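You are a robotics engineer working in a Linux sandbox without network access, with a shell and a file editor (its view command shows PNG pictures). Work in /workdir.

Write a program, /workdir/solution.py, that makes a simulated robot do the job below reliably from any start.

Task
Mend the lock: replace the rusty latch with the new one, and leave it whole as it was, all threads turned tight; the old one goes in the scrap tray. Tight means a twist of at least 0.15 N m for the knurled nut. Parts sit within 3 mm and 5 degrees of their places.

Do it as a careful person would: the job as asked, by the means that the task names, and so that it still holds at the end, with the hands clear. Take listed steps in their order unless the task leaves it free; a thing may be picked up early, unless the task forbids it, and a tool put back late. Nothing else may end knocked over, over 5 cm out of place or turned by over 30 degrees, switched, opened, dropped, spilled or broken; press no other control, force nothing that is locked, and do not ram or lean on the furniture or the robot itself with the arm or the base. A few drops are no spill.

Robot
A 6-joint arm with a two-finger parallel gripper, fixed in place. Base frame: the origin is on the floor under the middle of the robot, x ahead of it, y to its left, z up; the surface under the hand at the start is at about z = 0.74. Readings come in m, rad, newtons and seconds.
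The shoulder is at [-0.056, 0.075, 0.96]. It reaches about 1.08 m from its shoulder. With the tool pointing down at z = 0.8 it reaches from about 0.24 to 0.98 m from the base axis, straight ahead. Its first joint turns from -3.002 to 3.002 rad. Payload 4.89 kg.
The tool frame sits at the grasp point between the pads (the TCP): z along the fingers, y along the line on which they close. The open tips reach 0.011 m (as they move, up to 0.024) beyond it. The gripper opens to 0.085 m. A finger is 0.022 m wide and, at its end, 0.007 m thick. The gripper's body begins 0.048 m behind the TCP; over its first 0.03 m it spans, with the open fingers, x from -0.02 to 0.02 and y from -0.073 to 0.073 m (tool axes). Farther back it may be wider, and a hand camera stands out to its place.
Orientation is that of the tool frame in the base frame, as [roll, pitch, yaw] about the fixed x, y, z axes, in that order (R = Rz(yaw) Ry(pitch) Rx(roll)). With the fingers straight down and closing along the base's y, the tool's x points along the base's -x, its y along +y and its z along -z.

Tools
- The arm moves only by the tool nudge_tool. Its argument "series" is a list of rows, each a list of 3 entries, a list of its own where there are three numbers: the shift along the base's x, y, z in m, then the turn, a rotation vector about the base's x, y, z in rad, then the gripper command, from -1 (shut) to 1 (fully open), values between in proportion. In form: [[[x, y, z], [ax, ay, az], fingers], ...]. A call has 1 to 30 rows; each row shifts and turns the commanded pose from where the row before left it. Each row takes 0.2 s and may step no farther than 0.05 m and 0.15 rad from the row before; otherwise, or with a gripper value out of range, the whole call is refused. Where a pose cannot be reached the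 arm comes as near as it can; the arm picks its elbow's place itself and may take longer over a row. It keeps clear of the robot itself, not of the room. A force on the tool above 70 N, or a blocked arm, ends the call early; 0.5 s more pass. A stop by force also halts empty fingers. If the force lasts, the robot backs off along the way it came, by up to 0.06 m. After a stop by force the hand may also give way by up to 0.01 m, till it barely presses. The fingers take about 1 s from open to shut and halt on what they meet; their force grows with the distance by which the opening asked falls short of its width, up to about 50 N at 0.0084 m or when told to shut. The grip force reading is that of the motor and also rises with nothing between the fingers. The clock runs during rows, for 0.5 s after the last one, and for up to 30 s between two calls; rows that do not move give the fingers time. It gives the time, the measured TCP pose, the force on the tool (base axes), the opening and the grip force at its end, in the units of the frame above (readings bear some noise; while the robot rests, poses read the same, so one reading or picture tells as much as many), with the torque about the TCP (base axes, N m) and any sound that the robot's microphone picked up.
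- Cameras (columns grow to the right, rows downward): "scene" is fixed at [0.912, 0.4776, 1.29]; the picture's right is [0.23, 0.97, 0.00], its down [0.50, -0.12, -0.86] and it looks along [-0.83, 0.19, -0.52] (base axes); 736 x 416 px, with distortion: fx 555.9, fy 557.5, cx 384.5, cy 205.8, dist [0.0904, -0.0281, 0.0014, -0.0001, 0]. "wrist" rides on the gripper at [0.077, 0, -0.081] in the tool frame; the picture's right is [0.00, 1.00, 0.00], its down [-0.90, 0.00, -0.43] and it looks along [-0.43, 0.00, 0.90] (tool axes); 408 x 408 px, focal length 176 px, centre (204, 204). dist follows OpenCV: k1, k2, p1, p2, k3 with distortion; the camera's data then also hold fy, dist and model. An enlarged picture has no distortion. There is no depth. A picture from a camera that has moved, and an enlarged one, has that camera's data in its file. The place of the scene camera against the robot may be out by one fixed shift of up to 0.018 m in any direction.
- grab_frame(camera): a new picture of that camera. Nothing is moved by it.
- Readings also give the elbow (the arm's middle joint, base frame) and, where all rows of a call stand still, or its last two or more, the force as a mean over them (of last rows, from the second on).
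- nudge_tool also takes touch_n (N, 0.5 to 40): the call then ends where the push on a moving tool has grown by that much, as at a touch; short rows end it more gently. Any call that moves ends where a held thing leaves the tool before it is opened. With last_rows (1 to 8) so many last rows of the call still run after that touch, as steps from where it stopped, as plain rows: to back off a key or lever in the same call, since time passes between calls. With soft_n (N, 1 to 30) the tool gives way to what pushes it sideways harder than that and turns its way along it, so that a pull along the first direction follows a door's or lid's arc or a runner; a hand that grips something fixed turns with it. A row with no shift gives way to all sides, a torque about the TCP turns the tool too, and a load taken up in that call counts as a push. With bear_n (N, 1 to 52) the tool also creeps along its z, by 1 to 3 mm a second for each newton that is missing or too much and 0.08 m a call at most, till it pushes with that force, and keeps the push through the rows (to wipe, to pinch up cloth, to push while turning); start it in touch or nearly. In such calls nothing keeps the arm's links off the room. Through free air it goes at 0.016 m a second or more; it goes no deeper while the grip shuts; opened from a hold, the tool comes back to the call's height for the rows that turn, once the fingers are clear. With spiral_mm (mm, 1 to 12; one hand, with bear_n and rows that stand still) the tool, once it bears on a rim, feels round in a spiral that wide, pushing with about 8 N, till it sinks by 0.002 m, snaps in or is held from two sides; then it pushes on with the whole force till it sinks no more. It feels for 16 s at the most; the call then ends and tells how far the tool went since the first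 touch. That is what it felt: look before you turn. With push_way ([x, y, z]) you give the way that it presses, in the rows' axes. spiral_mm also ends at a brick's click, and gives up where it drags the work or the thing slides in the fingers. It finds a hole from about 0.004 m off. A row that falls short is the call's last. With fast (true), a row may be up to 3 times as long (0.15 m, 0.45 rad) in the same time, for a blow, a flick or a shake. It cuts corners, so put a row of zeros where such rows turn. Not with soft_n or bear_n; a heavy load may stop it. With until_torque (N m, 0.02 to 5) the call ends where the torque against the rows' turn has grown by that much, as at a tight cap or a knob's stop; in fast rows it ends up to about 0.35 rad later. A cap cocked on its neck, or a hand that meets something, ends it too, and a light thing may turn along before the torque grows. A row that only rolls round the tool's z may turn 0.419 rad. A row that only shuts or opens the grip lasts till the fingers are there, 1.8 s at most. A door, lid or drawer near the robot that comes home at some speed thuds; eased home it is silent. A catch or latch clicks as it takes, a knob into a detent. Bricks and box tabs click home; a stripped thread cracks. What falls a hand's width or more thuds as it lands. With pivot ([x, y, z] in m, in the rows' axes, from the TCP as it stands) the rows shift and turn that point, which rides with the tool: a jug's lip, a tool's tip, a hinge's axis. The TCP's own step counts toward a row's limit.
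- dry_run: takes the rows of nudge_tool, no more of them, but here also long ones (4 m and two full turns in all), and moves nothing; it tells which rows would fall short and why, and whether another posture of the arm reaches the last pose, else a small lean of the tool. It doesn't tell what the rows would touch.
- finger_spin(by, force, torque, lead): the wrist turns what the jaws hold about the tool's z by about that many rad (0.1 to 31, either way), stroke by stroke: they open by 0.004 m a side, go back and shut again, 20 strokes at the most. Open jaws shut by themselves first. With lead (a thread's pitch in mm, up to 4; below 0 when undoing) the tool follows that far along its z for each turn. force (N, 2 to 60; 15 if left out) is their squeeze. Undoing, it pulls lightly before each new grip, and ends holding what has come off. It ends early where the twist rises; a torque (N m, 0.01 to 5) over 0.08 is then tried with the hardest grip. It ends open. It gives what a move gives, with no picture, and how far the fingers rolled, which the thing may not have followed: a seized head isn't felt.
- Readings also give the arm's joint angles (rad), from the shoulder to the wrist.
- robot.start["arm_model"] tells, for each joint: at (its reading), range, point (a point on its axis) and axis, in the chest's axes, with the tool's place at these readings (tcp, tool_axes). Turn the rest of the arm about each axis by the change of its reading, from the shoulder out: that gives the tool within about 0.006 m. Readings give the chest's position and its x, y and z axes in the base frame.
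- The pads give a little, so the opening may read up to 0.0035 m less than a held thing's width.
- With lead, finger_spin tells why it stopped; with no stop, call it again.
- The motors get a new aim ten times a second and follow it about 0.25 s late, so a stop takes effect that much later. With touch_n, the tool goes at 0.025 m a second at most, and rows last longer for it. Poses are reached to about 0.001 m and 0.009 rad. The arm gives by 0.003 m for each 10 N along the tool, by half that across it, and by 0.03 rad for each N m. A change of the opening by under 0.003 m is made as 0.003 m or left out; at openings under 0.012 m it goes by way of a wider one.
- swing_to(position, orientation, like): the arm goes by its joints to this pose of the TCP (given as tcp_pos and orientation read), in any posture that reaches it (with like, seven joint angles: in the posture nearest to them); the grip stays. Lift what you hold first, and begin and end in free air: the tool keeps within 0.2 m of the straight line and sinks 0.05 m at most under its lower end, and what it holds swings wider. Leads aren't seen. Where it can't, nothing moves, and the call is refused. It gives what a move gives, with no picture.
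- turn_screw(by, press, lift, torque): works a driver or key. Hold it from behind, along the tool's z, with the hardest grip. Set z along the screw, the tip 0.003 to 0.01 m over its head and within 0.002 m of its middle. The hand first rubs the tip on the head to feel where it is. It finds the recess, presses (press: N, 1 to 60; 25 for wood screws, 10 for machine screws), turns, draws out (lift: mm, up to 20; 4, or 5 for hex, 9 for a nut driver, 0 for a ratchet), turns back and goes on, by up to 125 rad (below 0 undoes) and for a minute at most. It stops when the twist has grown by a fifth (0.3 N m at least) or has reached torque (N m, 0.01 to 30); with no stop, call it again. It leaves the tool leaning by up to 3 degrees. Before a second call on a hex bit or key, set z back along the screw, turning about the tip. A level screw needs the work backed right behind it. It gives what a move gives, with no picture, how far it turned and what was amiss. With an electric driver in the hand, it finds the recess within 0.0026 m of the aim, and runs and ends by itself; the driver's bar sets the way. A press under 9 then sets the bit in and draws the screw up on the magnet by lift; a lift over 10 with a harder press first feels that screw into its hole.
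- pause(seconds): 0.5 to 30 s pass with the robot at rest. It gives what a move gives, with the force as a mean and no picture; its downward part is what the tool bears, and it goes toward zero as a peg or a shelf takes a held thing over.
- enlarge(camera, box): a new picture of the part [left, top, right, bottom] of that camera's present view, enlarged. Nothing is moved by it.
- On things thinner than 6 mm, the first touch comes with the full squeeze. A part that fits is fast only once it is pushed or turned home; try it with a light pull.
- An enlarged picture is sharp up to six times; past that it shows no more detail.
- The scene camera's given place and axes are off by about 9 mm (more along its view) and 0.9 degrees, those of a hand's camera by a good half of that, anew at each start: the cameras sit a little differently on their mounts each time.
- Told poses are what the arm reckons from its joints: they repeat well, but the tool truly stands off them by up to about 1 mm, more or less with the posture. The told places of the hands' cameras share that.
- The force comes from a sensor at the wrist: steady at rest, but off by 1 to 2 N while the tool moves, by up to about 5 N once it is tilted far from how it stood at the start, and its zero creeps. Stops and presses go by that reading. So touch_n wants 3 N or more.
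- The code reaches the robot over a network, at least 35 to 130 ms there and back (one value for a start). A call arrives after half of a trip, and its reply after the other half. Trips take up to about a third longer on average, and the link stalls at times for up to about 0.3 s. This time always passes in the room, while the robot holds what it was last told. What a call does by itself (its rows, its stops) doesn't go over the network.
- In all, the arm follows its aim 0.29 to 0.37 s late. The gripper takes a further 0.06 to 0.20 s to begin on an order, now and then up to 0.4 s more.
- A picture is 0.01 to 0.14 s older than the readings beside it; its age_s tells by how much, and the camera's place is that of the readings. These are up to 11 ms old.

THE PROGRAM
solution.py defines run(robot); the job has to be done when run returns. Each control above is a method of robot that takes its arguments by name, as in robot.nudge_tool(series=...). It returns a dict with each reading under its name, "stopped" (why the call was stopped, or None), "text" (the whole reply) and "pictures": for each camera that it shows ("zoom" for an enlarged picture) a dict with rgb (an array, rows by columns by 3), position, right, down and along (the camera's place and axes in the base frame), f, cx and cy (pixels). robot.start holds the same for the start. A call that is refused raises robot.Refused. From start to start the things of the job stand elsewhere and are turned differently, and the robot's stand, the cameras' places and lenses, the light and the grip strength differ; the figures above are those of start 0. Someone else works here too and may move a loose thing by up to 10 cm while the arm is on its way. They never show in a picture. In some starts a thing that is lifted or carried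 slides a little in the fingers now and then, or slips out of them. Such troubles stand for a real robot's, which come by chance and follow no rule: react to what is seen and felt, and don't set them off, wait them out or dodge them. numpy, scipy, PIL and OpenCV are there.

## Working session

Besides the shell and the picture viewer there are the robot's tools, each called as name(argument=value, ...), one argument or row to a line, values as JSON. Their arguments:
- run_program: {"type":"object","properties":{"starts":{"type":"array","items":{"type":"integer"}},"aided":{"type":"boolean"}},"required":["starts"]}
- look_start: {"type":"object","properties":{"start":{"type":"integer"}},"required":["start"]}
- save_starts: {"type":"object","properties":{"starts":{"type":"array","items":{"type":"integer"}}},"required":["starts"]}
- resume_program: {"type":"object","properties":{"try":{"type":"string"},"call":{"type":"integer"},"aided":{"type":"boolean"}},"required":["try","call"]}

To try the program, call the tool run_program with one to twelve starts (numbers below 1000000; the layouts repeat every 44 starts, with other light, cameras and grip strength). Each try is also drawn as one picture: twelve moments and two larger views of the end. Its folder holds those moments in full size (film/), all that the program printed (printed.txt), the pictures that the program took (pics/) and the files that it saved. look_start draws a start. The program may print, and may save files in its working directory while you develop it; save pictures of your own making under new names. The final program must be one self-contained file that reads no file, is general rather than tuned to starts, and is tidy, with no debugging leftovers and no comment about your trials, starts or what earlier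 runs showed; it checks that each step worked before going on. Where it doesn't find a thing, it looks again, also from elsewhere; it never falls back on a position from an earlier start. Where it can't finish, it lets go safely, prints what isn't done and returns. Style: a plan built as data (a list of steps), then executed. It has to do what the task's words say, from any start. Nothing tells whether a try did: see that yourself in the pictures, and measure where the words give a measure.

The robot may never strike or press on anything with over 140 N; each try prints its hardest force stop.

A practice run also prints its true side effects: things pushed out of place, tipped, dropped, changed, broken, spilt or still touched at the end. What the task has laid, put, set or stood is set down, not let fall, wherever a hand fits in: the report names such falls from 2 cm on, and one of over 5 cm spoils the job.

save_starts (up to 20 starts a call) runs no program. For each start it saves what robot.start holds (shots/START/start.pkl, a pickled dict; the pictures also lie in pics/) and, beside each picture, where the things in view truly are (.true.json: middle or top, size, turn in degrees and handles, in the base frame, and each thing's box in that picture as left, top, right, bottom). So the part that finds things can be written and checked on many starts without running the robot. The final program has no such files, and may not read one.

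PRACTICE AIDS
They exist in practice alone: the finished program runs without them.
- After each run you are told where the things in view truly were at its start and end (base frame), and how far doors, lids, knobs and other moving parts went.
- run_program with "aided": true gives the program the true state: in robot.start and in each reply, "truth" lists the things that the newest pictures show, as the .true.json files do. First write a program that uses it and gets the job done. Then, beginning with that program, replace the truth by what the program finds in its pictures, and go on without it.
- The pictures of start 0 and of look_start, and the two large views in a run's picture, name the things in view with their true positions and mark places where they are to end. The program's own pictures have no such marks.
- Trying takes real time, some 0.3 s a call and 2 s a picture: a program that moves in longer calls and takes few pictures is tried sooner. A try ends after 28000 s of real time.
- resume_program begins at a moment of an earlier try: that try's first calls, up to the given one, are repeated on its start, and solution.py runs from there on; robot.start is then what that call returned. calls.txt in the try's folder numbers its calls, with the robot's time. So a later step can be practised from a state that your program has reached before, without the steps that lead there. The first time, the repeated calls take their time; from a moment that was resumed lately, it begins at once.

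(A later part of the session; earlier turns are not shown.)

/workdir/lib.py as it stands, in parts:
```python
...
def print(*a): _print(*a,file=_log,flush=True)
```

run_program(
  starts=[162,171,172,173,174,175,176,177,178,179,180,181],
)

```text
start 162: the program ran to its end; ended at 1161 s after 327 calls; force stops 0; side effects: none; picture: runs/064_start162/film.png
truly, at the start (base frame, m): new latch middle [0.198, 0.712, 0.748], turned -143.0 degrees; lock cover middle [0.505, 0.7, 0.794], turned 0.0 degrees; knurled nut middle [0.458, 0.672, 0.791], turned 0.0 degrees; knurled nut middle [0.549, 0.697, 0.791], turned 0.0 degrees; rusty latch middle [0.526, 0.719, 0.769], turned 0.0 degrees; scrap tray top [0.358, 0.582, 0.744], turned 98.0 degrees; scrap tray middle [0.358, 0.582, 0.751], turned 98.0 degrees
truly, at the end (base frame, m): new latch middle [0.526, 0.719, 0.769], turned 0.0 degrees; lock cover middle [0.505, 0.7, 0.794], turned 0.0 degrees; knurled nut middle [0.458, 0.672, 0.791], turned -3.0 degrees; knurled nut middle [0.549, 0.697, 0.791], turned -24.0 degrees; rusty latch middle [0.358, 0.584, 0.752], turned 98.0 degrees; scrap tray top [0.358, 0.582, 0.744], turned 98.0 degrees; shank middle [0.703, 0.69, 0.779], turned 0.0 degrees; leather sole middle [0.755, 0.799, 0.779], turned 0.0 degrees; parts board middle [0.755, 0.74, 0.767], turned 0.0 degrees; scrap tray middle [0.358, 0.582, 0.751], turned 98.0 degrees; cork filler middle [0.809, 0.691, 0.762], turned 0.0 degrees; toe plate middle [0.869, 0.691, 0.762], turned 0.0 degrees; leaflet middle [0.241, 0.918, 0.873], turned -4.0 degrees
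The lock is mended and the rusty latch is in the scrap tray.

start 171: the program ran to its end; ended at 1179 s after 327 calls; force stops 0; side effects: none; picture: runs/064_start171/film.png
truly, at the start (base frame, m): new latch middle [0.778, 0.497, 0.748], turned -133.0 degrees; lock cover middle [0.817, 0.315, 0.794], turned -45.0 degrees; knurled nut middle [0.764, 0.328, 0.791], turned -45.0 degrees; knurled nut middle [0.846, 0.281, 0.791], turned -45.0 degrees; rusty latch middle [0.845, 0.314, 0.769], turned -45.0 degrees; scrap tray top [0.485, 0.57, 0.744], turned 29.0 degrees
truly, at the end (base frame, m): new latch middle [0.845, 0.314, 0.769], turned -45.0 degrees; lock cover middle [0.817, 0.315, 0.794], turned -45.0 degrees; knurled nut middle [0.764, 0.328, 0.791], turned 121.0 degrees; knurled nut middle [0.846, 0.281, 0.791], turned 115.0 degrees; rusty latch middle [0.489, 0.57, 0.752], turned 29.0 degrees; scrap tray top [0.485, 0.57, 0.744], turned 29.0 degrees; shank middle [0.949, 0.168, 0.779], turned -45.0 degrees; leather sole middle [1.063, 0.208, 0.779], turned -45.0 degrees; parts board middle [1.022, 0.166, 0.767], turned -45.0 degrees; cork filler middle [1.025, 0.094, 0.762], turned -45.0 degrees; leaflet middle [0.921, 0.624, 0.873], turned -42.0 degrees; toe plate middle [1.068, 0.051, 0.762], turned -45.0 degrees
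The lock is mended and the rusty latch is in the scrap tray.

start 172: the program ran to its end; ended at 1202 s after 352 calls; force stops 0; side effects: none; picture: runs/064_start172/film.png
truly, at the start (base frame, m): new latch middle [0.214, 0.556, 0.748], turned -154.0 degrees; lock cover middle [0.455, 0.75, 0.794], turned 0.0 degrees; knurled nut middle [0.408, 0.722, 0.791], turned 0.0 degrees; knurled nut middle [0.499, 0.747, 0.791], turned 0.0 degrees; rusty latch middle [0.476, 0.769, 0.769], turned 0.0 degrees; scrap tray top [0.197, 0.796, 0.744], turned 53.0 degrees; scrap tray middle [0.197, 0.796, 0.751], turned 53.0 degrees
truly, at the end (base frame, m): new latch middle [0.477, 0.769, 0.769], turned 0.0 degrees; lock cover middle [0.455, 0.751, 0.794], turned 0.0 degrees; knurled nut middle [0.408, 0.722, 0.791], turned 180.0 degrees; knurled nut middle [0.499, 0.747, 0.791], turned -9.0 degrees; rusty latch middle [0.201, 0.796, 0.752], turned 53.0 degrees; scrap tray top [0.197, 0.796, 0.744], turned 53.0 degrees; shank middle [0.653, 0.74, 0.779], turned 0.0 degrees; leather sole middle [0.705, 0.849, 0.779], turned 0.0 degrees; parts board middle [0.705, 0.79, 0.767], turned 0.0 degrees; cork filler middle [0.759, 0.741, 0.762], turned 0.0 degrees; toe plate middle [0.819, 0.741, 0.762], turned 0.0 degrees; scrap tray middle [0.197, 0.796, 0.751], turned 53.0 degrees; leaflet middle [0.244, 1.024, 0.873], turned -5.0 degrees
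Trouble while trying to lift the cover off: it left the fingers
The lock is mended and the rusty latch is in the scrap tray.

start 173: the program ran to its end; ended at 1494 s after 528 calls; force stops 0; side effects: none; picture: runs/064_start173/film.png
truly, at the start (base frame, m): new latch middle [0.264, 0.59, 0.748], turned 6.0 degrees; lock cover middle [0.455, 0.75, 0.794], turned 0.0 degrees; knurled nut middle [0.408, 0.722, 0.791], turned 0.0 degrees; knurled nut middle [0.499, 0.747, 0.791], turned 0.0 degrees; rusty latch middle [0.476, 0.769, 0.769], turned 0.0 degrees; scrap tray top [0.11, 0.785, 0.744], turned 0.0 degrees
truly, at the end (base frame, m): new latch middle [0.476, 0.769, 0.769], turned 0.0 degrees; lock cover middle [0.456, 0.749, 0.794], turned 0.0 degrees; knurled nut middle [0.408, 0.722, 0.791], turned -176.0 degrees; knurled nut middle [0.499, 0.747, 0.791], turned -30.0 degrees; rusty latch middle [0.11, 0.785, 0.755], turned 0.0 degrees; scrap tray top [0.11, 0.785, 0.744], turned 0.0 degrees; shank middle [0.653, 0.74, 0.779], turned 0.0 degrees; leather sole middle [0.705, 0.849, 0.779], turned 0.0 degrees; parts board middle [0.705, 0.79, 0.767], turned 0.0 degrees; cork filler middle [0.759, 0.741, 0.762], turned 0.0 degrees; leaflet middle [0.313, 1.027, 0.873], turned 2.0 degrees; toe plate middle [0.819, 0.741, 0.762], turned 0.0 degrees
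Trouble while trying to put the rusty latch in the scrap tray: it left the fingers
Trouble while trying to put the rusty latch in the scrap tray: it left the fingers
Trouble while trying to put the rusty latch in the scrap tray: something is in the way of the fingers at the rusty latch
Trouble while trying to fit the new latch: the fingers did not close on the new latch
Trouble while trying to screw the second nut tight: it left the fingers
Trouble while trying to screw the second nut tight: it left the fingers
Trouble while trying to screw the second nut tight: it left the fingers
The lock is mended and the rusty latch is in the scrap tray.

start 174: the program ran to its end; ended at 1197 s after 372 calls; force stops 0; side effects: none; picture: runs/064_start174/film.png
truly, at the start (base frame, m): new latch middle [0.303, 0.495, 0.748], turned 4.0 degrees; lock cover middle [0.505, 0.65, 0.794], turned 0.0 degrees; knurled nut middle [0.458, 0.622, 0.791], turned 0.0 degrees; knurled nut middle [0.549, 0.647, 0.791], turned 0.0 degrees; rusty latch middle [0.526, 0.669, 0.769], turned 0.0 degrees; scrap tray top [0.172, 0.643, 0.744], turned 54.0 degrees; scrap tray middle [0.172, 0.643, 0.751], turned 54.0 degrees; leaflet middle [0.355, 0.902, 0.873], turned -12.0 degrees
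truly, at the end (base frame, m): new latch middle [0.526, 0.668, 0.769], turned 0.0 degrees; lock cover middle [0.506, 0.651, 0.794], turned 0.0 degrees; knurled nut middle [0.458, 0.622, 0.791], turned 15.0 degrees; knurled nut middle [0.549, 0.647, 0.791], turned -7.0 degrees; rusty latch middle [0.176, 0.643, 0.752], turned 54.0 degrees; scrap tray top [0.172, 0.643, 0.744], turned 54.0 degrees; shank middle [0.703, 0.64, 0.779], turned 0.0 degrees; leather sole middle [0.755, 0.749, 0.779], turned 0.0 degrees; parts board middle [0.755, 0.69, 0.767], turned 0.0 degrees; cork filler middle [0.809, 0.641, 0.762], turned 0.0 degrees; leaflet middle [0.355, 0.902, 0.873], turned -12.0 degrees; toe plate middle [0.869, 0.641, 0.762], turned 0.0 degrees
Trouble while trying to fit the new latch: the fingers did not close on the new latch
The lock is mended and the rusty latch is in the scrap tray.

start 175: the program ran to its end; ended at 1168 s after 312 calls; force stops 0; side effects: none; picture: runs/064_start175/film.png
truly, at the start (base frame, m): new latch middle [0.225, 0.733, 0.748], turned 160.0 degrees; lock cover middle [0.405, 0.65, 0.794], turned 0.0 degrees; knurled nut middle [0.358, 0.622, 0.791], turned 0.0 degrees; knurled nut middle [0.449, 0.647, 0.791], turned 0.0 degrees; rusty latch middle [0.426, 0.669, 0.769], turned 0.0 degrees; scrap tray top [0.274, 0.521, 0.744], turned 113.0 degrees
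truly, at the end (base frame, m): new latch middle [0.426, 0.67, 0.769], turned 0.0 degrees; lock cover middle [0.405, 0.65, 0.794], turned 0.0 degrees; knurled nut middle [0.358, 0.622, 0.791], turned 149.0 degrees; knurled nut middle [0.449, 0.647, 0.791], turned -32.0 degrees; rusty latch middle [0.275, 0.526, 0.752], turned 114.0 degrees; scrap tray top [0.274, 0.521, 0.744], turned 114.0 degrees; shank middle [0.603, 0.64, 0.779], turned 0.0 degrees; leather sole middle [0.655, 0.749, 0.779], turned 0.0 degrees; parts board middle [0.655, 0.69, 0.767], turned 0.0 degrees; scrap tray middle [0.274, 0.521, 0.751], turned 114.0 degrees; cork filler middle [0.709, 0.641, 0.762], turned 0.0 degrees; leaflet middle [0.27, 0.946, 0.873], turned 3.0 degrees; toe plate middle [0.769, 0.641, 0.762], turned 0.0 degrees
The lock is mended and the rusty latch is in the scrap tray.

start 176: the program ran to its end; ended at 1183 s after 315 calls; force stops 0; side effects: none; picture: runs/064_start176/film.png
truly, at the start (base frame, m): new latch middle [0.25, 0.624, 0.748], turned -95.0 degrees; lock cover middle [0.405, 0.7, 0.794], turned 0.0 degrees; knurled nut middle [0.358, 0.672, 0.791], turned 0.0 degrees; knurled nut middle [0.449, 0.697, 0.791], turned 0.0 degrees; rusty latch middle [0.426, 0.719, 0.769], turned 0.0 degrees; scrap tray top [0.054, 0.583, 0.744], turned -46.0 degrees; scrap tray middle [0.054, 0.583, 0.751], turned -46.0 degrees
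truly, at the end (base frame, m): new latch middle [0.426, 0.719, 0.769], turned 0.0 degrees; lock cover middle [0.406, 0.7, 0.794], turned 0.0 degrees; knurled nut middle [0.358, 0.672, 0.791], turned 167.0 degrees; knurled nut middle [0.449, 0.697, 0.791], turned 163.0 degrees; rusty latch middle [0.054, 0.587, 0.752], turned 134.0 degrees; scrap tray top [0.054, 0.583, 0.744], turned -46.0 degrees; shank middle [0.603, 0.69, 0.779], turned 0.0 degrees; leather sole middle [0.655, 0.799, 0.779], turned 0.0 degrees; parts board middle [0.655, 0.74, 0.767], turned 0.0 degrees; cork filler middle [0.709, 0.691, 0.762], turned 0.0 degrees; leaflet middle [0.186, 0.936, 0.873], turned 20.0 degrees; toe plate middle [0.769, 0.691, 0.762], turned 0.0 degrees
The lock is mended and the rusty latch is in the scrap tray.

start 177: the program ran to its end; ended at 1270 s after 399 calls; force stops 0; side effects: none; picture: runs/064_start177/film.png
truly, at the start (base frame, m): new latch middle [0.104, 0.708, 0.748], turned -70.0 degrees; lock cover middle [0.405, 0.75, 0.794], turned 0.0 degrees; knurled nut middle [0.358, 0.722, 0.791], turned 0.0 degrees; knurled nut middle [0.449, 0.747, 0.791], turned 0.0 degrees; rusty latch middle [0.426, 0.769, 0.769], turned 0.0 degrees; scrap tray top [0.27, 0.679, 0.744], turned -76.0 degrees
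truly, at the end (base frame, m): new latch middle [0.427, 0.769, 0.769], turned 0.0 degrees; lock cover middle [0.404, 0.75, 0.794], turned 0.0 degrees; knurled nut middle [0.358, 0.722, 0.791], turned -3.0 degrees; knurled nut middle [0.449, 0.747, 0.791], turned 157.0 degrees; rusty latch middle [0.271, 0.681, 0.752], turned 103.0 degrees; scrap tray top [0.27, 0.679, 0.744], turned -76.0 degrees; shank middle [0.603, 0.74, 0.779], turned 0.0 degrees; leather sole middle [0.655, 0.849, 0.779], turned 0.0 degrees; scrap tray middle [0.27, 0.679, 0.751], turned -76.0 degrees; parts board middle [0.655, 0.79, 0.767], turned 0.0 degrees; leaflet middle [0.236, 0.98, 0.873], turned -1.0 degrees; cork filler middle [0.709, 0.741, 0.762], turned 0.0 degrees; toe plate middle [0.769, 0.741, 0.762], turned 0.0 degrees
The lock is mended and the rusty latch is in the scrap tray.

start 178: the program ran to its end; ended at 1187 s after 367 calls; force stops 0; side effects: none; picture: runs/064_start178/film.png
truly, at the start (base frame, m): new latch middle [0.215, 0.688, 0.748], turned 124.0 degrees; lock cover middle [0.405, 0.8, 0.794], turned 0.0 degrees; knurled nut middle [0.358, 0.772, 0.791], turned 0.0 degrees; knurled nut middle [0.449, 0.797, 0.791], turned 0.0 degrees; rusty latch middle [0.426, 0.819, 0.769], turned 0.0 degrees; scrap tray top [0.149, 0.822, 0.744], turned -171.0 degrees
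truly, at the end (base frame, m): new latch middle [0.426, 0.819, 0.769], turned 0.0 degrees; lock cover middle [0.405, 0.8, 0.794], turned 0.0 degrees; knurled nut middle [0.358, 0.772, 0.791], turned 5.0 degrees; knurled nut middle [0.449, 0.797, 0.791], turned 156.0 degrees; rusty latch middle [0.152, 0.822, 0.752], turned 10.0 degrees; scrap tray top [0.149, 0.822, 0.744], turned -171.0 degrees; shank middle [0.603, 0.79, 0.779], turned 0.0 degrees; leather sole middle [0.655, 0.899, 0.779], turned 0.0 degrees; parts board middle [0.655, 0.84, 0.767], turned 0.0 degrees; leaflet middle [0.274, 1.047, 0.873], turned 15.0 degrees; cork filler middle [0.709, 0.791, 0.762], turned 0.0 degrees; scrap tray middle [0.149, 0.822, 0.751], turned -171.0 degrees; toe plate middle [0.769, 0.791, 0.762], turned 0.0 degrees
The lock is mended and the rusty latch is in the scrap tray.

start 179: the program ran to its end; ended at 1148 s after 338 calls; force stops 0; side effects: none; picture: runs/064_start179/film.png
truly, at the start (base frame, m): new latch middle [0.1, 0.555, 0.748], turned -13.0 degrees; lock cover middle [0.455, 0.65, 0.794], turned 0.0 degrees; knurled nut middle [0.408, 0.622, 0.791], turned 0.0 degrees; knurled nut middle [0.499, 0.647, 0.791], turned 0.0 degrees; rusty latch middle [0.476, 0.669, 0.769], turned 0.0 degrees; scrap tray top [0.269, 0.604, 0.744], turned -125.0 degrees; scrap tray middle [0.269, 0.604, 0.751], turned -125.0 degrees
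truly, at the end (base frame, m): new latch middle [0.475, 0.669, 0.769], turned 0.0 degrees; lock cover middle [0.455, 0.65, 0.794], turned 0.0 degrees; knurled nut middle [0.408, 0.622, 0.791], turned 146.0 degrees; knurled nut middle [0.499, 0.647, 0.791], turned -14.0 degrees; rusty latch middle [0.273, 0.604, 0.752], turned 55.0 degrees; scrap tray top [0.269, 0.604, 0.744], turned -125.0 degrees; shank middle [0.653, 0.64, 0.779], turned 0.0 degrees; leaflet middle [0.33, 0.857, 0.873], turned 2.0 degrees; leather sole middle [0.705, 0.749, 0.779], turned 0.0 degrees; parts board middle [0.705, 0.69, 0.767], turned 0.0 degrees; scrap tray middle [0.269, 0.604, 0.751], turned -125.0 degrees; cork filler middle [0.759, 0.641, 0.762], turned 0.0 degrees; toe plate middle [0.819, 0.641, 0.762], turned 0.0 degrees
The lock is mended and the rusty latch is in the scrap tray.

start 180: the program ran to its end; ended at 1138 s after 307 calls; force stops 0; side effects: none; picture: runs/064_start180/film.png
truly, at the start (base frame, m): new latch middle [0.307, 0.787, 0.748], turned 84.0 degrees; lock cover middle [0.455, 0.75, 0.794], turned 0.0 degrees; knurled nut middle [0.408, 0.722, 0.791], turned 0.0 degrees; knurled nut middle [0.499, 0.747, 0.791], turned 0.0 degrees; rusty latch middle [0.476, 0.769, 0.769], turned 0.0 degrees; scrap tray top [0.134, 0.603, 0.744], turned -172.0 degrees; scrap tray middle [0.134, 0.603, 0.751], turned -172.0 degrees
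truly, at the end (base frame, m): new latch middle [0.476, 0.769, 0.769], turned 0.0 degrees; lock cover middle [0.455, 0.75, 0.794], turned 0.0 degrees; knurled nut middle [0.408, 0.722, 0.791], turned -176.0 degrees; knurled nut middle [0.499, 0.747, 0.791], turned -31.0 degrees; rusty latch middle [0.135, 0.603, 0.752], turned 9.0 degrees; scrap tray top [0.134, 0.603, 0.744], turned -172.0 degrees; shank middle [0.653, 0.74, 0.779], turned 0.0 degrees; leather sole middle [0.705, 0.849, 0.779], turned 0.0 degrees; parts board middle [0.705, 0.79, 0.767], turned 0.0 degrees; leaflet middle [0.31, 0.986, 0.873], turned 5.0 degrees; cork filler middle [0.759, 0.741, 0.762], turned 0.0 degrees; toe plate middle [0.819, 0.741, 0.762], turned 0.0 degrees
The lock is mended and the rusty latch is in the scrap tray.

start 181: the program ran to its end; ended at 1141 s after 338 calls; force stops 0; side effects: none; picture: runs/064_start181/film.png
truly, at the start (base frame, m): new latch middle [0.31, 0.685, 0.748], turned 43.0 degrees; lock cover middle [0.505, 0.7, 0.794], turned 0.0 degrees; knurled nut middle [0.458, 0.672, 0.791], turned 0.0 degrees; knurled nut middle [0.549, 0.697, 0.791], turned 0.0 degrees; scrap tray top [0.16, 0.735, 0.744], turned 0.0 degrees
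truly, at the end (base frame, m): new latch middle [0.526, 0.719, 0.769], turned 0.0 degrees; lock cover middle [0.505, 0.7, 0.794], turned 0.0 degrees; knurled nut middle [0.458, 0.672, 0.791], turned -16.0 degrees; knurled nut middle [0.549, 0.697, 0.791], turned -1.0 degrees; rusty latch middle [0.159, 0.736, 0.752], turned 0.0 degrees; scrap tray top [0.16, 0.735, 0.744], turned 0.0 degrees; shank middle [0.703, 0.69, 0.779], turned 0.0 degrees; leather sole middle [0.755, 0.799, 0.779], turned 0.0 degrees; parts board middle [0.755, 0.74, 0.767], turned 0.0 degrees; cork filler middle [0.809, 0.691, 0.762], turned 0.0 degrees; toe plate middle [0.869, 0.691, 0.762], turned 0.0 degrees
Trouble while trying to lift the cover off: it left the fingers
The lock is mended and the rusty latch is in the scrap tray.
```

```bash
cd /workdir; for d in runs/064_*; do cmp solution.py $d/solution.py; done; cmp solution.py final_v9.py; python3 - <<'E'
import cv2,numpy as np,glob
ims=[]
for s in [162]+list(range(171,182)):
    im=cv2.resize(cv2.imread(f'runs/064_start{s}/film.png')[600:900,860:1160],(300,300)); cv2.putText(im,str(s),(5,22),0,.8,(255,255,255),2); ims.append(im)
best=[]
for f in sorted(glob.glob('runs/064_start173/pics/*_zoom.png')):
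    im=cv2.imread(f).astype(int); red=((im[...,2]>1.8*im[...,1])&(im[...,2]>80)).mean()
    if red>.35: best.append(f)
print(best[-3:])
for f in best[-1:]+sorted(glob.glob('runs/064_start173/pics/*_zoom.png'))[-2:]:
    im=cv2.resize(cv2.imread(f),(300,300)); cv2.putText(im,'173 '+f.split('/')[-1][:3],(5,22),0,.8,(255,255,255),2); ims.append(im)
cv2.imwrite('/tmp/a.png',np.vstack([np.hstack(ims[i:i+5]) for i in (0,5,10)]))
E
```

```text
['runs/064_start173/pics/264_zoom.png', 'runs/064_start173/pics/266_zoom.png', 'runs/064_start173/pics/268_zoom.png']
```

View /tmp/a.png

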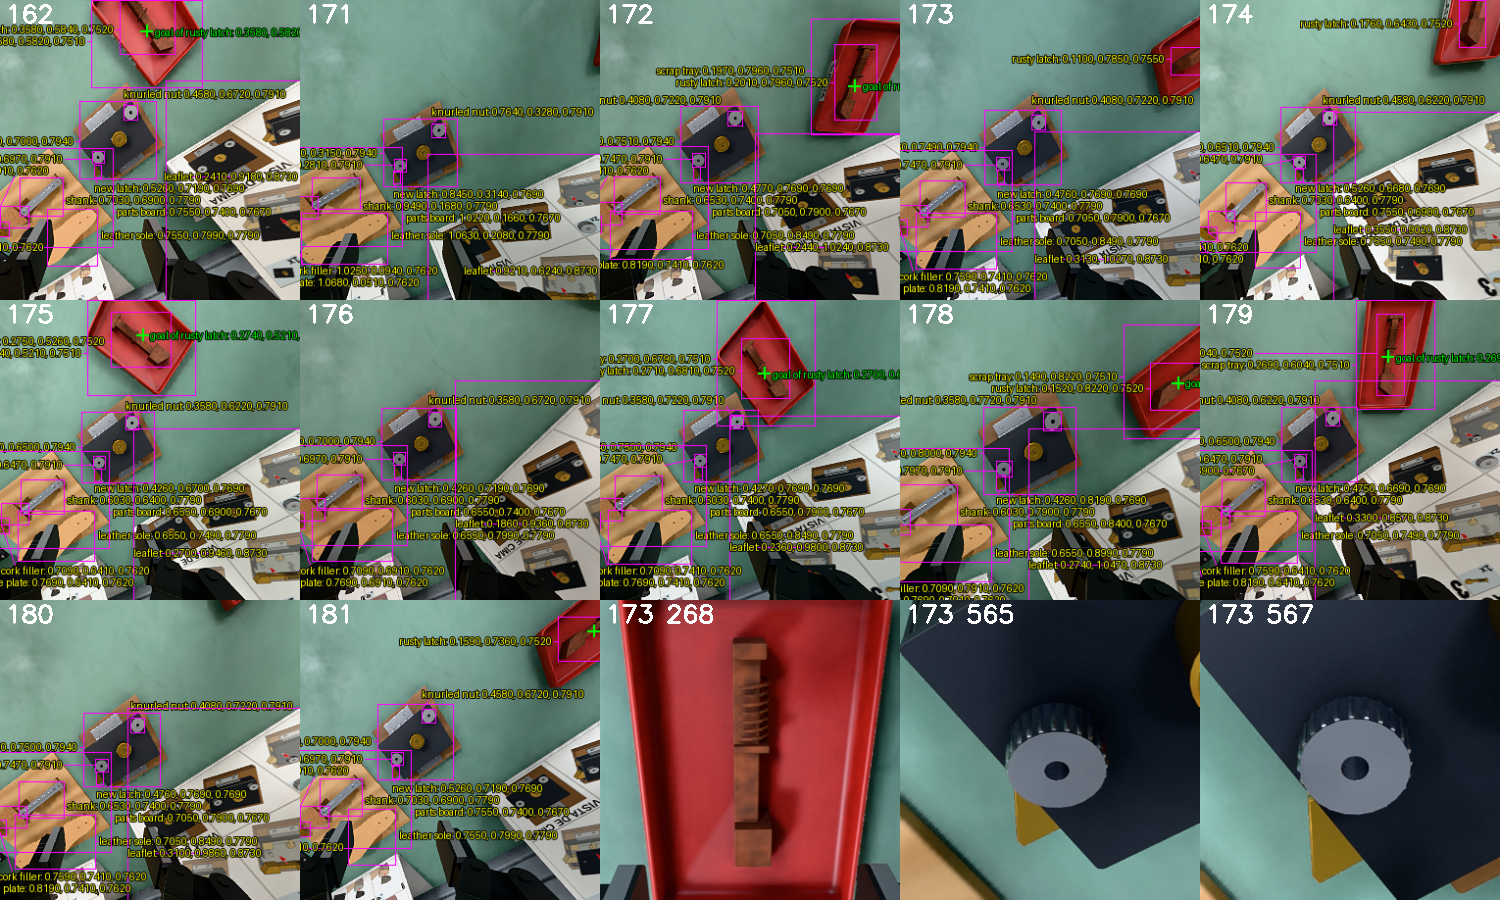

